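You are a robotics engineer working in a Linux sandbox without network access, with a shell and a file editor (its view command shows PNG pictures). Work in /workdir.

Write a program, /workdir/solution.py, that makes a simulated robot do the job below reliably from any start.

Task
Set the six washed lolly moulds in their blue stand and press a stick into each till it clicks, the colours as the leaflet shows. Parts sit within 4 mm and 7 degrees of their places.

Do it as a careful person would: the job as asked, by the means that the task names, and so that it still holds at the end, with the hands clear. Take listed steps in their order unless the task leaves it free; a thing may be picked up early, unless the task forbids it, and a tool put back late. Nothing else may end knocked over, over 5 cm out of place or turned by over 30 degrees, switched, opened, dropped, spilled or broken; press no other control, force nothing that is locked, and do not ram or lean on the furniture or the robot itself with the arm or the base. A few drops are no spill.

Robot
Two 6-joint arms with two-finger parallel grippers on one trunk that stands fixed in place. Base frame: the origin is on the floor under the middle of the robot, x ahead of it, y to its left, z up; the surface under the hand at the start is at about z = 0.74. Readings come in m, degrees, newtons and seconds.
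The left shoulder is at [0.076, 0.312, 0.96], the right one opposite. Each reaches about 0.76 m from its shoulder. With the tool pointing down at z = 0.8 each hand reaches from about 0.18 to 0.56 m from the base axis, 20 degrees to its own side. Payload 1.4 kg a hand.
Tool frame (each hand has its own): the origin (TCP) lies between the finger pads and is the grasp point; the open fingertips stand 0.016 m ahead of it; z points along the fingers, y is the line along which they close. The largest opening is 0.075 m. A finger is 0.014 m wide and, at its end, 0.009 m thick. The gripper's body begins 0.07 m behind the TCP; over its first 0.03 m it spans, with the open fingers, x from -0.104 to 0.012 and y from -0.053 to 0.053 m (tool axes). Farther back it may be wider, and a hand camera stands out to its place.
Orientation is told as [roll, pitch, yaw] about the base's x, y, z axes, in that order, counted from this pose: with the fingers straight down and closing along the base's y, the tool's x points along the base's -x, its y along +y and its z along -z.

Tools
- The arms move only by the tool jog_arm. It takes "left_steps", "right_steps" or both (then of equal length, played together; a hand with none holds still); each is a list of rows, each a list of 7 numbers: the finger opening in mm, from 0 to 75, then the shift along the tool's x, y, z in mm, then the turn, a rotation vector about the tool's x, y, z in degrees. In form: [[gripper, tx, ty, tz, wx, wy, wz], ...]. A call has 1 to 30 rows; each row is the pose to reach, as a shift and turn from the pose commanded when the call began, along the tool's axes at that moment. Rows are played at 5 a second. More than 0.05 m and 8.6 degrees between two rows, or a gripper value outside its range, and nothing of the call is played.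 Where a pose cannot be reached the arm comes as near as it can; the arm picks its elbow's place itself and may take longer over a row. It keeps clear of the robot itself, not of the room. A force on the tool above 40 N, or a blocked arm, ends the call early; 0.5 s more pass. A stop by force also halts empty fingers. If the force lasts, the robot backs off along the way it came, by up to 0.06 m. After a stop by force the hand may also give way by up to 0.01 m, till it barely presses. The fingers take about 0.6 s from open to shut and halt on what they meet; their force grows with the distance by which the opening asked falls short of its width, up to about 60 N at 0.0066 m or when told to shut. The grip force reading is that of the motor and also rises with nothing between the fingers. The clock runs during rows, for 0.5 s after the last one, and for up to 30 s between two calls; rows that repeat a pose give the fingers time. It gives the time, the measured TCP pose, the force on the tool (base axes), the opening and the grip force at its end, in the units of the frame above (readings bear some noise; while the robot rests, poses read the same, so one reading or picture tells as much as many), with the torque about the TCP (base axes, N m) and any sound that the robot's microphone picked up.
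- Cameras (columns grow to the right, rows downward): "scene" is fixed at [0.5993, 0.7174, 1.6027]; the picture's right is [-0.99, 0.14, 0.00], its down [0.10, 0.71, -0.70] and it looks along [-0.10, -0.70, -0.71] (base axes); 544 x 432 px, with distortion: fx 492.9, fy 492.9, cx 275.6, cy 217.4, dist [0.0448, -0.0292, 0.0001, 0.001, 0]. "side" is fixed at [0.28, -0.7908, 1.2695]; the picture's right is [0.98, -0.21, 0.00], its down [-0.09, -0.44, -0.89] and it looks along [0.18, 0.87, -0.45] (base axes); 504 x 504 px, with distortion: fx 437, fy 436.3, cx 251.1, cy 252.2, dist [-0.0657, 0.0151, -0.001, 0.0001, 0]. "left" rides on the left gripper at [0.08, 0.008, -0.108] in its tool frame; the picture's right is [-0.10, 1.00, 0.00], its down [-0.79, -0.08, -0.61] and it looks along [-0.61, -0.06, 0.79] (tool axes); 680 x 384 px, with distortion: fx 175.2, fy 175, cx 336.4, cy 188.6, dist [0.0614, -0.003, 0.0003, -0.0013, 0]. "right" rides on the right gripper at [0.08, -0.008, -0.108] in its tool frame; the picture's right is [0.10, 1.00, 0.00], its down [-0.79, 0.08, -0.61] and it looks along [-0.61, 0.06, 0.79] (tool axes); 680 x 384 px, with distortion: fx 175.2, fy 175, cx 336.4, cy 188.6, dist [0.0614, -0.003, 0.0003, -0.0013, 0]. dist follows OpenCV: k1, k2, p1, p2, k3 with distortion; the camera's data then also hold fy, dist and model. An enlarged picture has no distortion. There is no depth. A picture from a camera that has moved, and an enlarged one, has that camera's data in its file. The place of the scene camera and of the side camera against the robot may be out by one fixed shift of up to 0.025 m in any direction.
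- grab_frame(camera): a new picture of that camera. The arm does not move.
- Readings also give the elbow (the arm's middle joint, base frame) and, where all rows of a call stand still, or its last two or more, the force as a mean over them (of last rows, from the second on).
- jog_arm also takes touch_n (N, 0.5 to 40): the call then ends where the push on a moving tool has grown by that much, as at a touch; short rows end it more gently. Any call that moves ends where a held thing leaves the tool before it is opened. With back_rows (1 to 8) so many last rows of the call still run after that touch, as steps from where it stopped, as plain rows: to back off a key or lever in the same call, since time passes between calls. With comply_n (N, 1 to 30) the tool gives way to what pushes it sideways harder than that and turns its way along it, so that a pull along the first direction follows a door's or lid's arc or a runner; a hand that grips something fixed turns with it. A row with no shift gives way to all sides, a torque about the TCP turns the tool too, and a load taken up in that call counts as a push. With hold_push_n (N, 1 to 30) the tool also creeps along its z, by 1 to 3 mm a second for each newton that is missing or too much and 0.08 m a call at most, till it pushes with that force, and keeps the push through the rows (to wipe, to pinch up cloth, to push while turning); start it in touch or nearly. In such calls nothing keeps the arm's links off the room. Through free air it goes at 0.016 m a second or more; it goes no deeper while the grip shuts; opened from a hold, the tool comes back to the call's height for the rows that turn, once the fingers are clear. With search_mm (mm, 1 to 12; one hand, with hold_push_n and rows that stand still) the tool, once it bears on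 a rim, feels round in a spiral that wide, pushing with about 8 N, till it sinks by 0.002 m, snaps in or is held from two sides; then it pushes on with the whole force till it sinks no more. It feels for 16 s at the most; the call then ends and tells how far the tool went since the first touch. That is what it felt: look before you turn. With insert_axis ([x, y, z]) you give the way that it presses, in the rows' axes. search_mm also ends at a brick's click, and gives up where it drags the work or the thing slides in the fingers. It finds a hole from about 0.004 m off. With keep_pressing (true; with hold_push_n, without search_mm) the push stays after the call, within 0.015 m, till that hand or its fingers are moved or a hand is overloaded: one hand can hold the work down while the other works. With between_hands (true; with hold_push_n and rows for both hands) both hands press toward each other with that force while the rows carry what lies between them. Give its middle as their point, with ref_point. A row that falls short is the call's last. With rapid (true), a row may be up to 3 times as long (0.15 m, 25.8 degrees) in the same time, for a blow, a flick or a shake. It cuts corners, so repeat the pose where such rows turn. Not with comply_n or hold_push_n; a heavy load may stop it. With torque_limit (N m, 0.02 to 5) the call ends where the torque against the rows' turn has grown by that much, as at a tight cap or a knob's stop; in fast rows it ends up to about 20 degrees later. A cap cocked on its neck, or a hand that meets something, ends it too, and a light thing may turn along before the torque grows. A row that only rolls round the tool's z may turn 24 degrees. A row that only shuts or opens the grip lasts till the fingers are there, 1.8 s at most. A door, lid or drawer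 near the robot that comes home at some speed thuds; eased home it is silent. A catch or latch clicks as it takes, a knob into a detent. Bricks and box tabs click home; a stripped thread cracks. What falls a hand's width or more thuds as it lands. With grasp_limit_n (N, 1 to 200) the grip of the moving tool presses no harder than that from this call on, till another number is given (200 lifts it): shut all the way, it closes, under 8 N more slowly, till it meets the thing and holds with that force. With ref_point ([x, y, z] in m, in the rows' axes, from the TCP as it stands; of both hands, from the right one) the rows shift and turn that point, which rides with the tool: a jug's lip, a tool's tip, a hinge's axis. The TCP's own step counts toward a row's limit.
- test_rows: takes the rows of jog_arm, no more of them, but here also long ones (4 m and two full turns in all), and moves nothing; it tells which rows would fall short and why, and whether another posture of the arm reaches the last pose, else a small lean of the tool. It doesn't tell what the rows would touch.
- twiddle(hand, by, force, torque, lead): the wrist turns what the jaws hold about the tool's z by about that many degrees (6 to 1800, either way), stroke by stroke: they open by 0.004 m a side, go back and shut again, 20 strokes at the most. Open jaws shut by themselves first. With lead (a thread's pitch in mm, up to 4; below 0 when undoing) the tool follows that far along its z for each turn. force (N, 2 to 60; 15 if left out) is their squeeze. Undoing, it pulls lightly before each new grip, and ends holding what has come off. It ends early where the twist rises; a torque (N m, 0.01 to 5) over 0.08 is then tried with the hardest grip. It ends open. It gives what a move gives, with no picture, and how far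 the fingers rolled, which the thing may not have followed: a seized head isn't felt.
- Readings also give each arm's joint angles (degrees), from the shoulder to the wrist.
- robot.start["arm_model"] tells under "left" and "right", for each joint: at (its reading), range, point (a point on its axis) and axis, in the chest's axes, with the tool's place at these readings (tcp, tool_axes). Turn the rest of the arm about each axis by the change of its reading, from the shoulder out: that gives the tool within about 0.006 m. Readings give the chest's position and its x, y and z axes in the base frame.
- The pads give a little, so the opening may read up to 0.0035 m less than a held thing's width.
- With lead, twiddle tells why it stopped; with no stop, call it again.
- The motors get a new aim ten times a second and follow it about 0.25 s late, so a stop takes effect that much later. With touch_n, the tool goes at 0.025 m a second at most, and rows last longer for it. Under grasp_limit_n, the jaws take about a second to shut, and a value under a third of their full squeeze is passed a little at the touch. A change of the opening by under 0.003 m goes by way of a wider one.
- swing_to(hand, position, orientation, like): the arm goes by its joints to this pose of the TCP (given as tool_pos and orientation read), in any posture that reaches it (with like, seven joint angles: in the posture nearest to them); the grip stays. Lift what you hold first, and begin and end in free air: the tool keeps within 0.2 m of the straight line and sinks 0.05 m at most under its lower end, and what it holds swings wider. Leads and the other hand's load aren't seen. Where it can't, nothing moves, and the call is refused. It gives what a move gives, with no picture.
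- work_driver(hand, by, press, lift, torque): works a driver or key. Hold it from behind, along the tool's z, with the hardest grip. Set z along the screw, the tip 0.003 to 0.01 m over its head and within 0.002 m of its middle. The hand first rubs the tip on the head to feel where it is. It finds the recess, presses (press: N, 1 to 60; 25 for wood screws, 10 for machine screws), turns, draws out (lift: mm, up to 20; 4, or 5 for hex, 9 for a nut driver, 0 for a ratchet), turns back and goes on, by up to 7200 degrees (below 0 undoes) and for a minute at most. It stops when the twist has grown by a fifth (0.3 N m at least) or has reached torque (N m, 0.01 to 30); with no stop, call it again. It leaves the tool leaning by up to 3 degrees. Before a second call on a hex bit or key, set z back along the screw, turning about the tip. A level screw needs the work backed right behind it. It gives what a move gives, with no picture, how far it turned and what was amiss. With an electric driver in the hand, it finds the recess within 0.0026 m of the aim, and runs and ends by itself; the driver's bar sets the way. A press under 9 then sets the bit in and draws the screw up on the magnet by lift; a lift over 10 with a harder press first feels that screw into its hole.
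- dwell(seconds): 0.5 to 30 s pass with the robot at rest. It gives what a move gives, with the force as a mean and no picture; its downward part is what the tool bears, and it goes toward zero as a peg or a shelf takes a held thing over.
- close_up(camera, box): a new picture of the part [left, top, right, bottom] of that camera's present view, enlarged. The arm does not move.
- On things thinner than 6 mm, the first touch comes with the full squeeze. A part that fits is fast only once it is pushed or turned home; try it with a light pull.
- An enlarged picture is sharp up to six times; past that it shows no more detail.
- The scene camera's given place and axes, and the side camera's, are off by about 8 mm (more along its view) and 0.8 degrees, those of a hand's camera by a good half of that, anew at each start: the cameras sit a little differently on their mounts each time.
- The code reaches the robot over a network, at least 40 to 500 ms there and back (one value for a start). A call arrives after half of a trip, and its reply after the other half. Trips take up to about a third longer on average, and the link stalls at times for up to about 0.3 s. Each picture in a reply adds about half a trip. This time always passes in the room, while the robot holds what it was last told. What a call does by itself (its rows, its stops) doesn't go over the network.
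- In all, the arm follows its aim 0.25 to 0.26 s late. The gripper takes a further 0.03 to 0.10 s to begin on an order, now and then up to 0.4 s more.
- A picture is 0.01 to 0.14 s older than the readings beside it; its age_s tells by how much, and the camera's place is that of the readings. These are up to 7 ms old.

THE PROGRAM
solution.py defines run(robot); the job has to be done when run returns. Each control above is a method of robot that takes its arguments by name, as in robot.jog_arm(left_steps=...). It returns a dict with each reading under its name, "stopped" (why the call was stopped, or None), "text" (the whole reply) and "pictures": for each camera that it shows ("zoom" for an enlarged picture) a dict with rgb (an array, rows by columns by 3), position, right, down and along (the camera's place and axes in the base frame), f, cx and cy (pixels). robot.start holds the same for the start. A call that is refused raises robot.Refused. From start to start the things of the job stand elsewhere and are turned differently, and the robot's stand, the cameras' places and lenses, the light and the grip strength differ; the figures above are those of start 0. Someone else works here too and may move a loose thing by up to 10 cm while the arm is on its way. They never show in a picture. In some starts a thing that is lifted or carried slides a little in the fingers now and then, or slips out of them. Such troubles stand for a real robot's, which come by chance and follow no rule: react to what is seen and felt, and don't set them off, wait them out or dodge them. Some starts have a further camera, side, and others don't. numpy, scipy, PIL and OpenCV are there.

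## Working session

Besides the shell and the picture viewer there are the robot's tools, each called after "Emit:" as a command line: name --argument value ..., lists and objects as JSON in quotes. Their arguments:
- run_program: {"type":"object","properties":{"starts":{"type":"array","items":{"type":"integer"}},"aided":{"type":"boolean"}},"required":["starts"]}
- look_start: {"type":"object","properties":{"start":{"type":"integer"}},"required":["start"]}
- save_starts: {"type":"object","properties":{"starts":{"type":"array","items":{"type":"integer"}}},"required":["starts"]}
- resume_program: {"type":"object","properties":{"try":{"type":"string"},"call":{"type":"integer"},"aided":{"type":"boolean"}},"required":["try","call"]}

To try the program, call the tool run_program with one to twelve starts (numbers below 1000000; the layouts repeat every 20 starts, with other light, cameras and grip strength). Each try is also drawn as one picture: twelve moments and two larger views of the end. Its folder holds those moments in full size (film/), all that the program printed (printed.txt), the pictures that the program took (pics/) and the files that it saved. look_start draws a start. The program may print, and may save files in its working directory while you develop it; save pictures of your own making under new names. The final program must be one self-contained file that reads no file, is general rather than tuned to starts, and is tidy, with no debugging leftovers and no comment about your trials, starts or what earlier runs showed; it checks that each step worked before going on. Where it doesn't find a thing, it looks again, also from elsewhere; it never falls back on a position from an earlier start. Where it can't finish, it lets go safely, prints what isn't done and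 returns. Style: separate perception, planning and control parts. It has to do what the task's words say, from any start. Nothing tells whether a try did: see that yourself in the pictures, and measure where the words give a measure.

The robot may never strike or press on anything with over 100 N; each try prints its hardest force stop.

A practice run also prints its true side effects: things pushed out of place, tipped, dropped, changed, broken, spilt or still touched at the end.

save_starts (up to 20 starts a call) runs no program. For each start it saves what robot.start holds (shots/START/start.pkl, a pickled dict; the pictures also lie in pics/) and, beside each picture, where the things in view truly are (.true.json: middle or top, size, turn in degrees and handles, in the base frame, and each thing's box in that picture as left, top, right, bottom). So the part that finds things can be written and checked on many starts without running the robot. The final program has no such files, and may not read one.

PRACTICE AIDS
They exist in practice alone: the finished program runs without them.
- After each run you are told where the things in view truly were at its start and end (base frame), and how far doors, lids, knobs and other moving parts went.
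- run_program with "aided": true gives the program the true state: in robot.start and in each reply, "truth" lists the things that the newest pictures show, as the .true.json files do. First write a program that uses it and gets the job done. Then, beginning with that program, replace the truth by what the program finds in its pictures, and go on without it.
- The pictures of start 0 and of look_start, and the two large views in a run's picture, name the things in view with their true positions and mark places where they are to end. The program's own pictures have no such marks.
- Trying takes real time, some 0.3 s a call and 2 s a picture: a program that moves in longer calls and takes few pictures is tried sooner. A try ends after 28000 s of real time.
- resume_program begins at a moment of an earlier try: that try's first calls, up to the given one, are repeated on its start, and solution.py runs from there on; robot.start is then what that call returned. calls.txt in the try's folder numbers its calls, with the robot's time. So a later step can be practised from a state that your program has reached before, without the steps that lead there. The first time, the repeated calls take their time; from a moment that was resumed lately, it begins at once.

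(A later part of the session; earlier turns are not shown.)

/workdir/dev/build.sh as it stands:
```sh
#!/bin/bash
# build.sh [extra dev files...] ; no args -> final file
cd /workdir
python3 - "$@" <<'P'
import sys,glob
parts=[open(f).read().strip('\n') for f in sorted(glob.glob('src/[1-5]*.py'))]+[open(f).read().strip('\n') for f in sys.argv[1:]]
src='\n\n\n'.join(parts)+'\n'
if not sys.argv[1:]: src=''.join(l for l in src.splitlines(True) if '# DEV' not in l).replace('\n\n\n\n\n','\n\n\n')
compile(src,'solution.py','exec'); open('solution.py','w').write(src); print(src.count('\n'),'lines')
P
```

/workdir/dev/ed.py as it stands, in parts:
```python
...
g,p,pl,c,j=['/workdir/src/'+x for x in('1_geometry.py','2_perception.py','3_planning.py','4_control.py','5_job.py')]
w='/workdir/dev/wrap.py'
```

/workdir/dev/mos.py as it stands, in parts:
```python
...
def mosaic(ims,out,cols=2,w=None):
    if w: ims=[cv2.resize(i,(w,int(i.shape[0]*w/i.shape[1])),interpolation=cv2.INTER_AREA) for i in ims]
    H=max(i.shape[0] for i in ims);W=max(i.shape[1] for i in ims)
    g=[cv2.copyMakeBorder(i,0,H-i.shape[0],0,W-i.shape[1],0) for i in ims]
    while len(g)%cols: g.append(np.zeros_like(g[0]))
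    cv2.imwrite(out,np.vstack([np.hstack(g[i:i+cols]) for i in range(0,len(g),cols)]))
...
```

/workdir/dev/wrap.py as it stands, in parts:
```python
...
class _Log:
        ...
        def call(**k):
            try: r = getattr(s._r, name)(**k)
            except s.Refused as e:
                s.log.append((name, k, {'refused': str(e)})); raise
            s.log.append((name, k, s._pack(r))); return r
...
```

View /workdir/view/a.png

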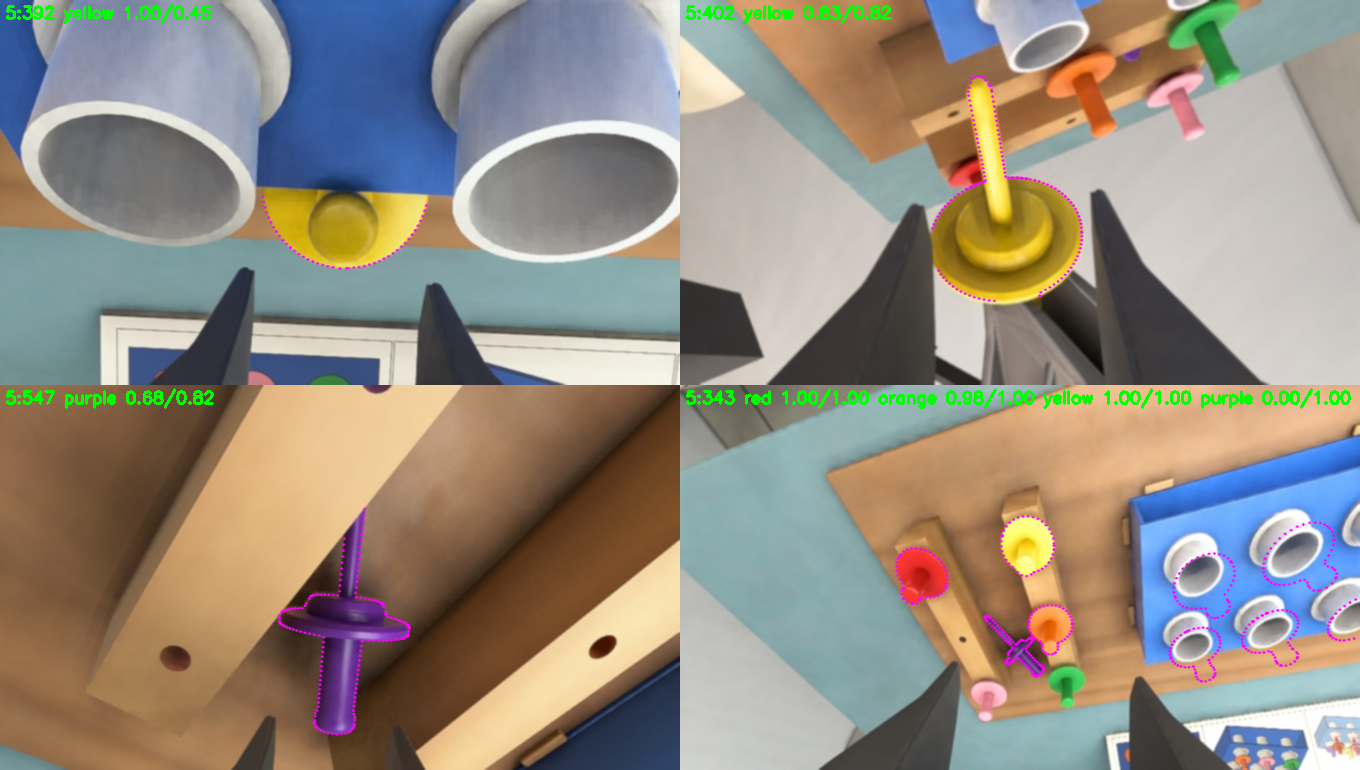

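```bash
cd /workdir && cp -r src src_014 && dev/build.sh && grep -n "_tb\|dg(\|\.force\|DEV\|open(" solution.py; awk 'length>125' solution.py | wc -l; grep -n "print" solution.py
```

```text
1846 lines
3
1805:                print(f"{HOLE_NAMES[hole]} {kind.name}: {trouble}")
1835:            print(f"Could not clear the hands: {trouble}")
1837:        print(f"Not done: {', '.join(undone)}" if undone else "All six moulds stand with their sticks clicked in.")
1845:        print(f"Stopped: {trouble}")
```

Emit:
run_program --starts '[100,101,102,103,104,105,106,107,108,109,110,111]'

```text
start 100: the program ran to its end; ended at 626 s after 369 calls; force stops 0; side effects: none; picture: runs/015_start100/film.png
truly, at the start (base frame, m): lolly mould middle [0.583, 0.325, 0.771], turned -90.0 degrees; lolly mould middle [0.583, 0.25, 0.771], turned -90.0 degrees; lolly mould middle [0.583, 0.175, 0.771], turned -90.0 degrees; lolly mould middle [0.413, 0.325, 0.771], turned -90.0 degrees; lolly mould middle [0.413, 0.25, 0.771], turned -90.0 degrees; lolly mould middle [0.413, 0.175, 0.771], turned -90.0 degrees; lolly stick middle [0.405, -0.31, 0.802], turned -90.0 degrees; lolly stick middle [0.405, -0.21, 0.802], turned -90.0 degrees; lolly stick middle [0.485, -0.31, 0.802], turned -90.0 degrees; lolly stick middle [0.565, -0.21, 0.802], turned -90.0 degrees; lolly stick middle [0.565, -0.31, 0.802], turned -90.0 degrees; lolly stick middle [0.485, -0.21, 0.802], turned -90.0 degrees; mould stand middle [0.485, -0.01, 0.783], turned -90.0 degrees; wooden draining board middle [0.505, -0.01, 0.771], turned -90.0 degrees
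truly, at the end (base frame, m): lolly mould middle [0.449, 0.057, 0.803], turned 133.0 degrees; lolly mould middle [0.449, -0.076, 0.803], turned 129.0 degrees; lolly mould middle [0.522, -0.01, 0.803], turned 137.0 degrees; lolly mould middle [0.448, -0.01, 0.803], turned 127.0 degrees; lolly mould middle [0.521, 0.056, 0.803], turned -153.0 degrees; lolly mould middle [0.521, -0.078, 0.803], turned 135.0 degrees; lolly stick middle [0.521, 0.056, 0.838], turned -25.0 degrees; lolly stick middle [0.522, -0.01, 0.838], turned -101.0 degrees; lolly stick middle [0.521, -0.078, 0.838], turned -72.0 degrees; lolly stick middle [0.449, 0.057, 0.838], turned -77.0 degrees; lolly stick middle [0.448, -0.01, 0.838], turned -68.0 degrees; lolly stick middle [0.449, -0.076, 0.838], turned -55.0 degrees
All six moulds stand with their sticks clicked in.

start 101: the program ran to its end; ended at 719 s after 359 calls; force stops 0; side effects: none; picture: runs/015_start101/film.png
truly, at the start (base frame, m): lolly mould middle [0.583, 0.325, 0.771], turned -90.0 degrees; lolly mould middle [0.583, 0.25, 0.771], turned -90.0 degrees; lolly mould middle [0.583, 0.175, 0.771], turned -90.0 degrees; lolly mould middle [0.413, 0.325, 0.771], turned -90.0 degrees; lolly mould middle [0.413, 0.25, 0.771], turned -90.0 degrees; lolly mould middle [0.413, 0.175, 0.771], turned -90.0 degrees; lolly stick middle [0.405, -0.31, 0.802], turned -90.0 degrees; lolly stick middle [0.405, -0.21, 0.802], turned -90.0 degrees; lolly stick middle [0.485, -0.31, 0.802], turned -90.0 degrees; lolly stick middle [0.565, -0.21, 0.802], turned -90.0 degrees; lolly stick middle [0.565, -0.31, 0.802], turned -90.0 degrees; lolly stick middle [0.485, -0.21, 0.802], turned -90.0 degrees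; mould stand middle [0.485, -0.01, 0.783], turned -90.0 degrees; wooden draining board middle [0.505, -0.01, 0.771], turned -90.0 degrees
truly, at the end (base frame, m): lolly mould middle [0.449, 0.056, 0.803], turned 157.0 degrees; lolly mould middle [0.451, -0.077, 0.803], turned 126.0 degrees; lolly mould middle [0.522, -0.01, 0.803], turned 137.0 degrees; lolly mould middle [0.449, -0.008, 0.803], turned 134.0 degrees; lolly mould middle [0.521, 0.058, 0.803], turned 140.0 degrees; lolly mould middle [0.521, -0.079, 0.803], turned 136.0 degrees; lolly stick middle [0.521, 0.058, 0.838], turned -24.0 degrees; lolly stick middle [0.522, -0.01, 0.838], turned -54.0 degrees; lolly stick middle [0.521, -0.079, 0.838], turned -71.0 degrees; lolly stick middle [0.449, 0.056, 0.838], turned -73.0 degrees; lolly stick middle [0.449, -0.008, 0.838], turned -70.0 degrees; lolly stick middle [0.451, -0.077, 0.838], turned -63.0 degrees
All six moulds stand with their sticks clicked in.

start 102: the program ran to its end; ended at 666 s after 370 calls; force stops 0; side effects: none; picture: runs/015_start102/film.png
truly, at the start (base frame, m): lolly mould middle [0.583, 0.325, 0.771], turned -90.0 degrees; lolly mould middle [0.583, 0.25, 0.771], turned -90.0 degrees; lolly mould middle [0.583, 0.175, 0.771], turned -90.0 degrees; lolly mould middle [0.413, 0.325, 0.771], turned -90.0 degrees; lolly mould middle [0.413, 0.25, 0.771], turned -90.0 degrees; lolly mould middle [0.413, 0.175, 0.771], turned -90.0 degrees; lolly stick middle [0.405, -0.31, 0.802], turned -90.0 degrees; lolly stick middle [0.405, -0.21, 0.802], turned -90.0 degrees; lolly stick middle [0.485, -0.31, 0.802], turned -90.0 degrees; lolly stick middle [0.565, -0.21, 0.802], turned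 -90.0 degrees; lolly stick middle [0.565, -0.31, 0.802], turned -90.0 degrees; lolly stick middle [0.485, -0.21, 0.802], turned -90.0 degrees; mould stand middle [0.485, -0.01, 0.783], turned -90.0 degrees; wooden draining board middle [0.505, -0.01, 0.771], turned -90.0 degrees
truly, at the end (base frame, m): lolly mould middle [0.451, 0.056, 0.803], turned 140.0 degrees; lolly mould middle [0.449, -0.078, 0.803], turned 130.0 degrees; lolly mould middle [0.523, -0.012, 0.803], turned 133.0 degrees; lolly mould middle [0.45, -0.011, 0.803], turned 124.0 degrees; lolly mould middle [0.523, 0.058, 0.803], turned 135.0 degrees; lolly mould middle [0.52, -0.076, 0.803], turned 134.0 degrees; lolly stick middle [0.523, 0.058, 0.838], turned -18.0 degrees; lolly stick middle [0.523, -0.012, 0.838], turned -101.0 degrees; lolly stick middle [0.52, -0.076, 0.838], turned -60.0 degrees; lolly stick middle [0.451, 0.056, 0.838], turned -73.0 degrees; lolly stick middle [0.45, -0.011, 0.838], turned -74.0 degrees; lolly stick middle [0.449, -0.078, 0.838], turned -70.0 degrees
All six moulds stand with their sticks clicked in.

start 103: the program ran to its end; ended at 705 s after 405 calls; force stops 0; side effects: none; picture: runs/015_start103/film.png
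truly, at the start (base frame, m): lolly mould middle [0.583, 0.325, 0.771], turned -90.0 degrees; lolly mould middle [0.583, 0.25, 0.771], turned -90.0 degrees; lolly mould middle [0.583, 0.175, 0.771], turned -90.0 degrees; lolly mould middle [0.413, 0.325, 0.771], turned -90.0 degrees; lolly mould middle [0.413, 0.25, 0.771], turned -90.0 degrees; lolly mould middle [0.413, 0.175, 0.771], turned -90.0 degrees; lolly stick middle [0.405, -0.31, 0.802], turned -90.0 degrees; lolly stick middle [0.405, -0.21, 0.802], turned -90.0 degrees; lolly stick middle [0.485, -0.31, 0.802], turned -90.0 degrees; lolly stick middle [0.565, -0.21, 0.802], turned -90.0 degrees; lolly stick middle [0.565, -0.31, 0.802], turned -90.0 degrees; lolly stick middle [0.485, -0.21, 0.802], turned -90.0 degrees; mould stand middle [0.485, -0.01, 0.783], turned -90.0 degrees; wooden draining board middle [0.505, -0.01, 0.771], turned -90.0 degrees
truly, at the end (base frame, m): lolly mould middle [0.45, 0.056, 0.803], turned 125.0 degrees; lolly mould middle [0.447, -0.078, 0.803], turned -150.0 degrees; lolly mould middle [0.52, -0.01, 0.803], turned 130.0 degrees; lolly mould middle [0.448, -0.011, 0.803], turned 154.0 degrees; lolly mould middle [0.519, 0.056, 0.803], turned 132.0 degrees; lolly mould middle [0.519, -0.079, 0.803], turned 135.0 degrees; lolly stick middle [0.519, 0.056, 0.838], turned -21.0 degrees; lolly stick middle [0.52, -0.01, 0.838], turned -55.0 degrees; lolly stick middle [0.519, -0.079, 0.838], turned -59.0 degrees; lolly stick middle [0.45, 0.056, 0.838], turned -71.0 degrees; lolly stick middle [0.448, -0.011, 0.838], turned -74.0 degrees; lolly stick middle [0.447, -0.078, 0.838], turned -65.0 degrees
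back middle mould: a pose is out of the right arm's reach
All six moulds stand with their sticks clicked in.

start 104: the program ran to its end; ended at 699 s after 373 calls; force stops 0; side effects: none; picture: runs/015_start104/film.png
truly, at the start (base frame, m): lolly mould middle [0.583, 0.325, 0.771], turned -90.0 degrees; lolly mould middle [0.583, 0.25, 0.771], turned -90.0 degrees; lolly mould middle [0.583, 0.175, 0.771], turned -90.0 degrees; lolly mould middle [0.413, 0.325, 0.771], turned -90.0 degrees; lolly mould middle [0.413, 0.25, 0.771], turned -90.0 degrees; lolly mould middle [0.413, 0.175, 0.771], turned -90.0 degrees; lolly stick middle [0.405, -0.31, 0.802], turned -90.0 degrees; lolly stick middle [0.405, -0.21, 0.802], turned -90.0 degrees; lolly stick middle [0.485, -0.31, 0.802], turned -90.0 degrees; lolly stick middle [0.565, -0.21, 0.802], turned -90.0 degrees; lolly stick middle [0.565, -0.31, 0.802], turned -90.0 degrees; lolly stick middle [0.485, -0.21, 0.802], turned -90.0 degrees
truly, at the end (base frame, m): lolly mould middle [0.448, 0.058, 0.803], turned -159.0 degrees; lolly mould middle [0.449, -0.076, 0.803], turned 128.0 degrees; lolly mould middle [0.522, -0.01, 0.803], turned 141.0 degrees; lolly mould middle [0.45, -0.01, 0.803], turned 163.0 degrees; lolly mould middle [0.522, 0.057, 0.803], turned -147.0 degrees; lolly mould middle [0.522, -0.078, 0.803], turned 138.0 degrees; lolly stick middle [0.522, 0.057, 0.838], turned -37.0 degrees; lolly stick middle [0.522, -0.01, 0.838], turned -103.0 degrees; lolly stick middle [0.522, -0.078, 0.838], turned -105.0 degrees; lolly stick middle [0.448, 0.058, 0.838], turned -68.0 degrees; lolly stick middle [0.45, -0.01, 0.838], turned -68.0 degrees; lolly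 stick middle [0.449, -0.076, 0.838], turned -68.0 degrees
All six moulds stand with their sticks clicked in.

start 105: the program ran to its end; ended at 674 s after 375 calls; force stops 0; side effects: none; picture: runs/015_start105/film.png
truly, at the start (base frame, m): lolly mould middle [0.583, 0.325, 0.771], turned -90.0 degrees; lolly mould middle [0.583, 0.25, 0.771], turned -90.0 degrees; lolly mould middle [0.583, 0.175, 0.771], turned -90.0 degrees; lolly mould middle [0.413, 0.325, 0.771], turned -90.0 degrees; lolly mould middle [0.413, 0.25, 0.771], turned -90.0 degrees; lolly mould middle [0.413, 0.175, 0.771], turned -90.0 degrees; lolly stick middle [0.405, -0.31, 0.802], turned -90.0 degrees; lolly stick middle [0.405, -0.21, 0.802], turned -90.0 degrees; lolly stick middle [0.485, -0.31, 0.802], turned -90.0 degrees; lolly stick middle [0.565, -0.21, 0.802], turned -90.0 degrees; lolly stick middle [0.565, -0.31, 0.802], turned -90.0 degrees; lolly stick middle [0.485, -0.21, 0.802], turned -90.0 degrees
truly, at the end (base frame, m): lolly mould middle [0.448, 0.058, 0.803], turned 141.0 degrees; lolly mould middle [0.448, -0.077, 0.803], turned -148.0 degrees; lolly mould middle [0.52, -0.01, 0.803], turned 169.0 degrees; lolly mould middle [0.449, -0.009, 0.803], turned 116.0 degrees; lolly mould middle [0.521, 0.059, 0.803], turned 129.0 degrees; lolly mould middle [0.519, -0.078, 0.803], turned 139.0 degrees; lolly stick middle [0.521, 0.059, 0.838], turned -28.0 degrees; lolly stick middle [0.52, -0.01, 0.838], turned -51.0 degrees; lolly stick middle [0.519, -0.078, 0.838], turned -75.0 degrees; lolly stick middle [0.448, 0.058, 0.838], turned -74.0 degrees; lolly stick middle [0.449, -0.009, 0.838], turned -76.0 degrees; lolly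 stick middle [0.448, -0.077, 0.838], turned -52.0 degrees
back middle mould: the white mould is not where it was expected
back middle mould: the fingers did not close on the white mould
All six moulds stand with their sticks clicked in.

start 106: the program ran to its end; ended at 652 s after 360 calls; force stops 0; side effects: none; picture: runs/015_start106/film.png
truly, at the start (base frame, m): lolly mould middle [0.583, 0.325, 0.771], turned -90.0 degrees; lolly mould middle [0.583, 0.25, 0.771], turned -90.0 degrees; lolly mould middle [0.583, 0.175, 0.771], turned -90.0 degrees; lolly mould middle [0.413, 0.325, 0.771], turned -90.0 degrees; lolly mould middle [0.413, 0.25, 0.771], turned -90.0 degrees; lolly mould middle [0.413, 0.175, 0.771], turned -90.0 degrees; lolly stick middle [0.405, -0.31, 0.802], turned -90.0 degrees; lolly stick middle [0.405, -0.21, 0.802], turned -90.0 degrees; lolly stick middle [0.485, -0.31, 0.802], turned -90.0 degrees; lolly stick middle [0.565, -0.21, 0.802], turned -90.0 degrees; lolly stick middle [0.565, -0.31, 0.802], turned -90.0 degrees; lolly stick middle [0.485, -0.21, 0.802], turned -90.0 degrees
truly, at the end (base frame, m): lolly mould middle [0.447, 0.058, 0.803], turned 140.0 degrees; lolly mould middle [0.448, -0.077, 0.803], turned 149.0 degrees; lolly mould middle [0.52, -0.011, 0.803], turned 162.0 degrees; lolly mould middle [0.45, -0.009, 0.803], turned 126.0 degrees; lolly mould middle [0.519, 0.056, 0.803], turned -138.0 degrees; lolly mould middle [0.52, -0.078, 0.803], turned -147.0 degrees; lolly stick middle [0.519, 0.056, 0.838], turned -36.0 degrees; lolly stick middle [0.52, -0.011, 0.838], turned -103.0 degrees; lolly stick middle [0.52, -0.078, 0.838], turned -72.0 degrees; lolly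 stick middle [0.447, 0.058, 0.838], turned -69.0 degrees; lolly stick middle [0.45, -0.009, 0.838], turned -67.0 degrees; lolly stick middle [0.448, -0.077, 0.838], turned -42.0 degrees
All six moulds stand with their sticks clicked in.

start 107: the program ran to its end; ended at 763 s after 385 calls; force stops 0; side effects: none; picture: runs/015_start107/film.png
truly, at the start (base frame, m): lolly mould middle [0.583, 0.325, 0.771], turned -90.0 degrees; lolly mould middle [0.583, 0.25, 0.771], turned -90.0 degrees; lolly mould middle [0.583, 0.175, 0.771], turned -90.0 degrees; lolly mould middle [0.413, 0.325, 0.771], turned -90.0 degrees; lolly mould middle [0.413, 0.25, 0.771], turned -90.0 degrees; lolly mould middle [0.413, 0.175, 0.771], turned -90.0 degrees; lolly stick middle [0.405, -0.31, 0.802], turned -90.0 degrees; lolly stick middle [0.405, -0.21, 0.802], turned -90.0 degrees; lolly stick middle [0.485, -0.31, 0.802], turned -90.0 degrees; lolly stick middle [0.565, -0.21, 0.802], turned -90.0 degrees; lolly stick middle [0.565, -0.31, 0.802], turned -90.0 degrees; lolly stick middle [0.485, -0.21, 0.802], turned -90.0 degrees; mould stand middle [0.485, -0.01, 0.783], turned -90.0 degrees; wooden draining board middle [0.505, -0.01, 0.771], turned -90.0 degrees
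truly, at the end (base frame, m): lolly mould middle [0.451, 0.057, 0.803], turned 124.0 degrees; lolly mould middle [0.449, -0.076, 0.803], turned 136.0 degrees; lolly mould middle [0.521, -0.01, 0.803], turned 142.0 degrees; lolly mould middle [0.451, -0.011, 0.803], turned 166.0 degrees; lolly mould middle [0.52, 0.056, 0.803], turned 140.0 degrees; lolly mould middle [0.523, -0.077, 0.803], turned 134.0 degrees; lolly stick middle [0.52, 0.056, 0.838], turned -45.0 degrees; lolly stick middle [0.521, -0.01, 0.838], turned -49.0 degrees; lolly stick middle [0.523, -0.077, 0.838], turned -58.0 degrees; lolly stick middle [0.451, 0.057, 0.838], turned -70.0 degrees; lolly stick middle [0.451, -0.011, 0.838], turned -64.0 degrees; lolly stick middle [0.449, -0.076, 0.838], turned -69.0 degrees
front middle mould: the left arm was stopped: stopped in row 9 (left hand): the held thing left the tool; the commanded pose is now the measured one
All six moulds stand with their sticks clicked in.

start 108: the program ran to its end; ended at 778 s after 432 calls; force stops 0; side effects: none; picture: runs/015_start108/film.png
truly, at the start (base frame, m): lolly mould middle [0.583, 0.325, 0.771], turned -90.0 degrees; lolly mould middle [0.583, 0.25, 0.771], turned -90.0 degrees; lolly mould middle [0.583, 0.175, 0.771], turned -90.0 degrees; lolly mould middle [0.413, 0.325, 0.771], turned -90.0 degrees; lolly mould middle [0.413, 0.25, 0.771], turned -90.0 degrees; lolly mould middle [0.413, 0.175, 0.771], turned -90.0 degrees; lolly stick middle [0.405, -0.31, 0.802], turned -90.0 degrees; lolly stick middle [0.405, -0.21, 0.802], turned -90.0 degrees; lolly stick middle [0.485, -0.31, 0.802], turned -90.0 degrees; lolly stick middle [0.565, -0.21, 0.802],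 turned -90.0 degrees; lolly stick middle [0.565, -0.31, 0.802], turned -90.0 degrees; lolly stick middle [0.485, -0.21, 0.802], turned -90.0 degrees
truly, at the end (base frame, m): lolly mould middle [0.448, 0.056, 0.803], turned 142.0 degrees; lolly mould middle [0.448, -0.077, 0.803], turned 122.0 degrees; lolly mould middle [0.521, -0.009, 0.803], turned -168.0 degrees; lolly mould middle [0.45, -0.009, 0.803], turned 124.0 degrees; lolly mould middle [0.519, 0.056, 0.803], turned -142.0 degrees; lolly mould middle [0.522, -0.076, 0.803], turned 128.0 degrees; lolly stick middle [0.519, 0.056, 0.838], turned -31.0 degrees; lolly stick middle [0.521, -0.009, 0.838], turned -99.0 degrees; lolly stick middle [0.522, -0.076, 0.838], turned -49.0 degrees; lolly stick middle [0.448, 0.056, 0.838], turned -56.0 degrees; lolly stick middle [0.45, -0.009, 0.838], turned -68.0 degrees; lolly stick middle [0.448, -0.077, 0.838], turned -64.0 degrees
back middle mould: the white mould is not where it was expected
back middle mould: two looks do not agree on a white mould
back middle mould: the fingers did not close on the white mould
All six moulds stand with their sticks clicked in.

start 109: the program ran to its end; ended at 628 s after 351 calls; force stops 0; side effects: none; picture: runs/015_start109/film.png
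truly, at the start (base frame, m): lolly mould middle [0.583, 0.325, 0.771], turned -90.0 degrees; lolly mould middle [0.583, 0.25, 0.771], turned -90.0 degrees; lolly mould middle [0.583, 0.175, 0.771], turned -90.0 degrees; lolly mould middle [0.413, 0.325, 0.771], turned -90.0 degrees; lolly mould middle [0.413, 0.25, 0.771], turned -90.0 degrees; lolly mould middle [0.413, 0.175, 0.771], turned -90.0 degrees; lolly stick middle [0.405, -0.31, 0.802], turned -90.0 degrees; lolly stick middle [0.405, -0.21, 0.802], turned -90.0 degrees; lolly stick middle [0.485, -0.31, 0.802], turned -90.0 degrees; lolly stick middle [0.565, -0.21, 0.802], turned -90.0 degrees; lolly stick middle [0.565, -0.31, 0.802], turned -90.0 degrees; lolly stick middle [0.485, -0.21, 0.802], turned -90.0 degrees
truly, at the end (base frame, m): lolly mould middle [0.449, 0.056, 0.803], turned 146.0 degrees; lolly mould middle [0.448, -0.076, 0.803], turned 112.0 degrees; lolly mould middle [0.52, -0.01, 0.803], turned 135.0 degrees; lolly mould middle [0.448, -0.011, 0.803], turned -161.0 degrees; lolly mould middle [0.521, 0.057, 0.803], turned 135.0 degrees; lolly mould middle [0.52, -0.078, 0.803], turned 138.0 degrees; lolly stick middle [0.521, 0.057, 0.838], turned -29.0 degrees; lolly stick middle [0.52, -0.01, 0.838], turned -46.0 degrees; lolly stick middle [0.52, -0.078, 0.838], turned -61.0 degrees; lolly stick middle [0.449, 0.056, 0.838], turned -73.0 degrees; lolly stick middle [0.448, -0.011, 0.838], turned -72.0 degrees; lolly stick middle [0.448, -0.076, 0.838], turned -64.0 degrees
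All six moulds stand with their sticks clicked in.

start 110: the program ran to its end; ended at 616 s after 364 calls; force stops 1, the hardest at 40 N; side effects: none; picture: runs/015_start110/film.png
truly, at the start (base frame, m): lolly mould middle [0.583, 0.325, 0.771], turned -90.0 degrees; lolly mould middle [0.583, 0.25, 0.771], turned -90.0 degrees; lolly mould middle [0.583, 0.175, 0.771], turned -90.0 degrees; lolly mould middle [0.413, 0.325, 0.771], turned -90.0 degrees; lolly mould middle [0.413, 0.25, 0.771], turned -90.0 degrees; lolly mould middle [0.413, 0.175, 0.771], turned -90.0 degrees; lolly stick middle [0.405, -0.31, 0.802], turned -90.0 degrees; lolly stick middle [0.405, -0.21, 0.802], turned -90.0 degrees; lolly stick middle [0.485, -0.31, 0.802], turned -90.0 degrees; lolly stick middle [0.565, -0.21, 0.802], turned -90.0 degrees; lolly stick middle [0.565, -0.31, 0.802], turned -90.0 degrees; lolly stick middle [0.485, -0.21, 0.802], turned -90.0 degrees; mould stand middle [0.485, -0.01, 0.783], turned -90.0 degrees; wooden draining board middle [0.505, -0.01, 0.771], turned -90.0 degrees
truly, at the end (base frame, m): lolly mould middle [0.45, 0.057, 0.803], turned 141.0 degrees; lolly mould middle [0.449, -0.077, 0.803], turned 130.0 degrees; lolly mould middle [0.522, -0.01, 0.803], turned 141.0 degrees; lolly mould middle [0.449, -0.011, 0.803], turned 122.0 degrees; lolly mould middle [0.522, 0.056, 0.803], turned 146.0 degrees; lolly mould middle [0.521, -0.079, 0.803], turned 135.0 degrees; lolly stick middle [0.522, 0.056, 0.838], turned -23.0 degrees; lolly stick middle [0.522, -0.01, 0.838], turned -51.0 degrees; lolly stick middle [0.521, -0.079, 0.838], turned -75.0 degrees; lolly stick middle [0.45, 0.057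, 0.838], turned -74.0 degrees; lolly stick middle [0.449, -0.011, 0.838], turned -73.0 degrees; lolly stick middle [0.449, -0.077, 0.838], turned -66.0 degrees
All six moulds stand with their sticks clicked in.

start 111: the program ran to its end; ended at 749 s after 380 calls; force stops 0; side effects: none; picture: runs/015_start111/film.png
truly, at the start (base frame, m): lolly mould middle [0.583, 0.325, 0.771], turned -90.0 degrees; lolly mould middle [0.583, 0.25, 0.771], turned -90.0 degrees; lolly mould middle [0.583, 0.175, 0.771], turned -90.0 degrees; lolly mould middle [0.413, 0.325, 0.771], turned -90.0 degrees; lolly mould middle [0.413, 0.25, 0.771], turned -90.0 degrees; lolly mould middle [0.413, 0.175, 0.771], turned -90.0 degrees; lolly stick middle [0.405, -0.31, 0.802], turned -90.0 degrees; lolly stick middle [0.405, -0.21, 0.802], turned -90.0 degrees; lolly stick middle [0.485, -0.31, 0.802], turned -90.0 degrees; lolly stick middle [0.565, -0.21, 0.802], turned -90.0 degrees; lolly stick middle [0.565, -0.31, 0.802], turned -90.0 degrees; lolly stick middle [0.485, -0.21, 0.802], turned -90.0 degrees
truly, at the end (base frame, m): lolly mould middle [0.448, 0.058, 0.803], turned 133.0 degrees; lolly mould middle [0.448, -0.077, 0.803], turned 142.0 degrees; lolly mould middle [0.52, -0.009, 0.803], turned 127.0 degrees; lolly mould middle [0.448, -0.009, 0.803], turned 151.0 degrees; lolly mould middle [0.521, 0.058, 0.803], turned 140.0 degrees; lolly mould middle [0.52, -0.078, 0.803], turned 135.0 degrees; lolly stick middle [0.521, 0.058, 0.838], turned -25.0 degrees; lolly stick middle [0.52, -0.009, 0.838], turned -49.0 degrees; lolly stick middle [0.52, -0.078, 0.838], turned -75.0 degrees; lolly stick middle [0.448, 0.058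, 0.838], turned -56.0 degrees; lolly stick middle [0.448, -0.009, 0.838], turned -71.0 degrees; lolly stick middle [0.448, -0.077, 0.838], turned -86.0 degrees
All six moulds stand with their sticks clicked in.
```

View /workdir/runs/015_start108/film.png

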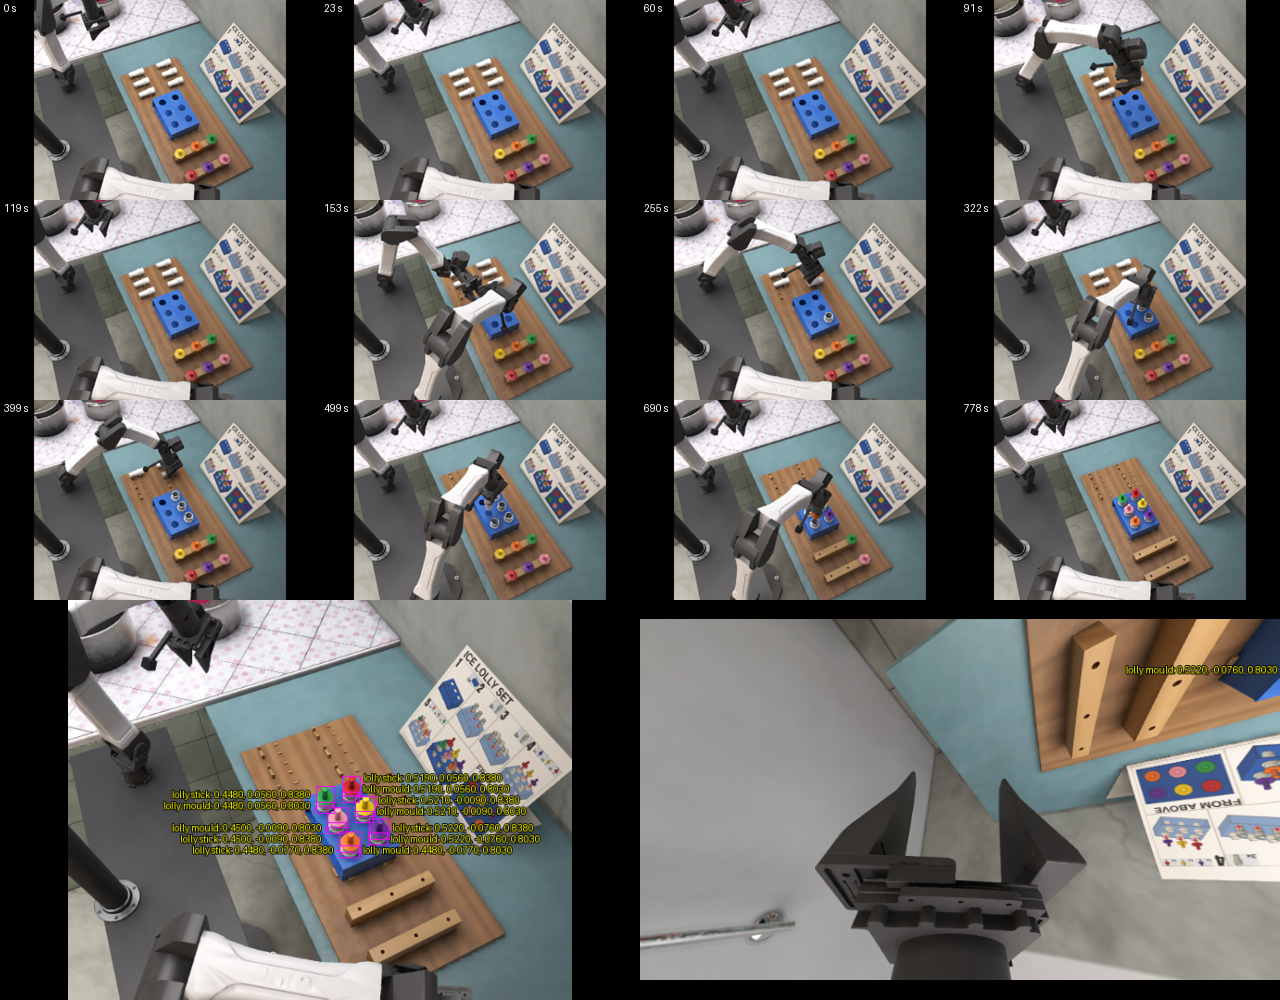

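```bash
cd /workdir && cp solution.py solution_015.py && ls runs/015_start108 runs/015_start108/film; ls runs/015_start108/pics | wc -l; ls runs/015_start108/pics | head -8; sed -n 75,135p runs/015_start108/calls.txt | cut -c1-200
```

```text
runs/015_start108:
calls.txt
film
film.png
pics
printed.txt
solution.py

runs/015_start108/film:
00_0s.png
01_23s.png
02_60s.png
03_91s.png
04_119s.png
05_153s.png
06_255s.png
07_322s.png
08_399s.png
09_499s.png
10_690s.png
11_778s.png
196
000_left.json
000_left.png
000_right.json
000_right.png
000_scene.json
000_scene.png
000_side.json
000_side.png
75 145.5 s jog_arm
76 145.7 s close_up
77 147.1 s jog_arm
78 149.6 s jog_arm
79 150.4 s jog_arm
80 151.3 s jog_arm
81 152.2 s jog_arm
82 153.3 s jog_arm
83 154.3 s jog_arm
84 155.6 s jog_arm
85 161.3 s jog_arm
86 164.6 s jog_arm
87 164.8 s close_up
88 166.4 s jog_arm
89 170.4 s jog_arm
90 171.3 s jog_arm
91 172.2 s jog_arm
92 173.1 s jog_arm
93 174.2 s jog_arm
94 175.3 s jog_arm
95 176.6 s jog_arm
96 176.7 s close_up
97 180.7 s jog_arm
98 184.0 s jog_arm
99 186.2 s dwell
100 187.2 s jog_arm
101 187.4 s close_up
102 191.1 s jog_arm
103 191.3 s close_up
104 202.8 s jog_arm
105 204.0 s jog_arm
106 205.8 s jog_arm
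107 207.9 s dwell
108 209.0 s jog_arm
109 209.2 s close_up
110 211.7 s jog_arm
111 211.8 s close_up
112 240.8 s jog_arm
113 242.9 s dwell
114 243.1 s close_up
115 248.8 s jog_arm
116 249.0 s close_up
117 254.6 s jog_arm
118 254.7 s close_up
119 255.9 s jog_arm
120 258.4 s jog_arm
121 259.9 s jog_arm
122 261.0 s jog_arm
123 262.4 s jog_arm
124 263.7 s jog_arm
125 265.8 s jog_arm
126 267.9 s dwell
127 269.0 s jog_arm
128 269.1 s close_up
129 275.5 s jog_arm
130 275.6 s close_up
131 276.8 s jog_arm
132 279.3 s jog_arm
133 280.8 s jog_arm
134 282.1 s jog_arm
135 287.6 s jog_arm
```

```bash
cd /workdir && ls runs/015_start108/pics | grep png | sed -n 25,48p | tr '\n' ' '; cat dev/mos.py; cat runs/015_start108/printed.txt; sed -n 95,135p runs/015_start105/calls.txt | tr '\n' ';'
```

```text
055_zoom.png 059_zoom.png 065_zoom.png 067_zoom.png 071_zoom.png 075_zoom.png 079_zoom.png 083_zoom.png 086_zoom.png 097_zoom.png 110_zoom.png 120_zoom.png 126_zoom.png 128_zoom.png 135_zoom.png 137_zoom.png 141_zoom.png 143_zoom.png 146_zoom.png 157_zoom.png 159_zoom.png 167_zoom.png 177_zoom.png 187_zoom.png import pickle,sys,cv2,numpy as np
def mosaic(ims,out,cols=2,w=None):
    if w: ims=[cv2.resize(i,(w,int(i.shape[0]*w/i.shape[1])),interpolation=cv2.INTER_AREA) for i in ims]
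    H=max(i.shape[0] for i in ims);W=max(i.shape[1] for i in ims)
    g=[cv2.copyMakeBorder(i,0,H-i.shape[0],0,W-i.shape[1],0) for i in ims]
    while len(g)%cols: g.append(np.zeros_like(g[0]))
    cv2.imwrite(out,np.vstack([np.hstack(g[i:i+cols]) for i in range(0,len(g),cols)]))
if __name__=='__main__':
    log=pickle.load(open(sys.argv[1]+'/log.pkl','rb'))
    sel=[int(a) for a in sys.argv[2:]]
    ims=[]
    for i,(n,k,r) in enumerate(log):
        if i==0 or (sel and i not in sel): continue
        for c,p in r.get('pictures',{}).items():
            im=p['rgb'][:,:,::-1].copy(); cv2.putText(im,f"{i} {k.get('camera')}",(5,20),0,.7,(0,255,255),2); ims.append(im)
    mosaic(ims,'view/a.png',2)
back middle mould: the white mould is not where it was expected
back middle mould: two looks do not agree on a white mould
back middle mould: the fingers did not close on the white mould
All six moulds stand with their sticks clicked in.
95 187.6 s jog_arm;96 187.7 s close_up;97 188.9 s jog_arm;98 191.4 s jog_arm;99 192.2 s jog_arm;100 193.0 s jog_arm;101 193.8 s jog_arm;102 195.3 s jog_arm;103 196.3 s jog_arm;104 197.6 s jog_arm;105 198.8 s jog_arm;106 201.3 s jog_arm;107 202.3 s jog_arm;108 202.4 s close_up;109 209.2 s jog_arm;110 209.3 s close_up;111 212.1 s jog_arm;112 212.9 s jog_arm;113 213.9 s jog_arm;114 215.1 s jog_arm;115 221.5 s jog_arm;116 225.4 s jog_arm;117 225.5 s close_up;118 228.3 s jog_arm;119 229.2 s jog_arm;120 230.7 s jog_arm;121 231.7 s jog_arm;122 232.9 s jog_arm;123 238.2 s jog_arm;124 241.3 s jog_arm;125 241.4 s close_up;126 242.9 s jog_arm;127 246.7 s jog_arm;128 247.6 s jog_arm;129 248.4 s jog_arm;130 249.2 s jog_arm;131 250.4 s jog_arm;132 251.5 s jog_arm;133 252.7 s jog_arm;134 252.8 s close_up;135 257.3 s jog_arm;
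```

```bash
cd /workdir && cat > dev/pv.py <<'E'
"""pv.py RUN call... : raw pictures of a plain run by call number"""
import sys,glob,cv2
sys.path.insert(0,'/workdir/dev')
from mos import mosaic
run=sys.argv[1]
calls=[int(l.split()[0]) for l in open(run+'/calls.txt') if 'close_up' in l]
pics=sorted(glob.glob(run+'/pics/*_zoom.png'))
assert len(calls)==len(pics),(len(calls),len(pics))
m=dict(zip(calls,pics)); lo,hi=int(sys.argv[2]),int(sys.argv[3]); ims=[]
for c in calls:
    if lo<=c<=hi:
        im=cv2.imread(m[c]); cv2.putText(im,str(c),(5,25),0,.9,(0,255,0),2); ims.append(im)
mosaic(ims,'view/a.png',3,520)
E
python3 dev/pv.py runs/015_start108 100 131
```

```text
(no output)
```

View /workdir/view/a.png

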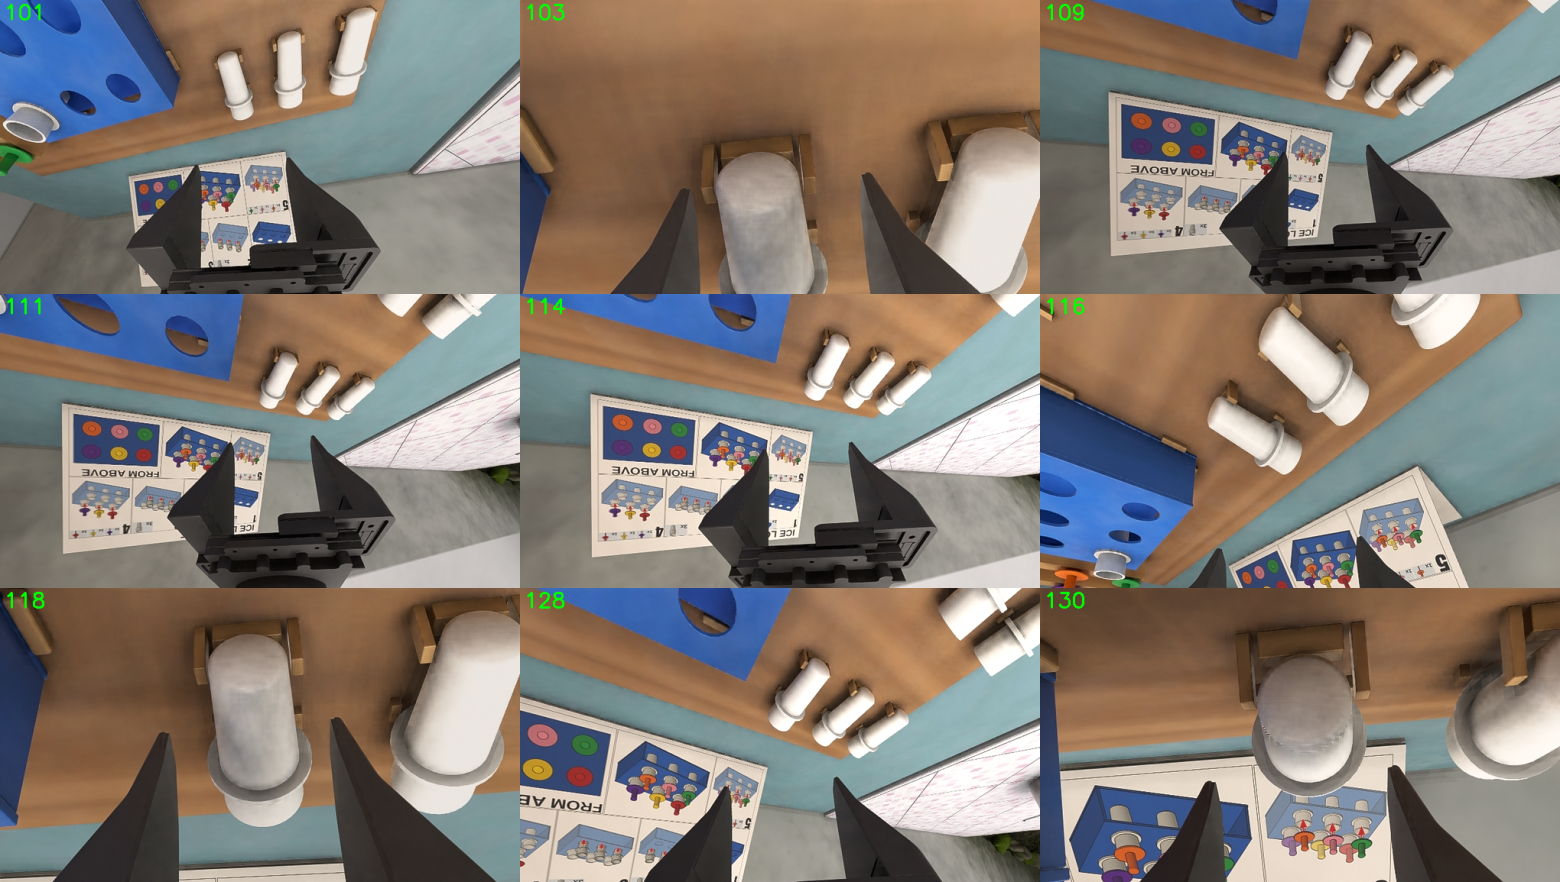

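```bash
cd /workdir && dev/build.sh dev/wrap.py
```

```text
1925 lines
```

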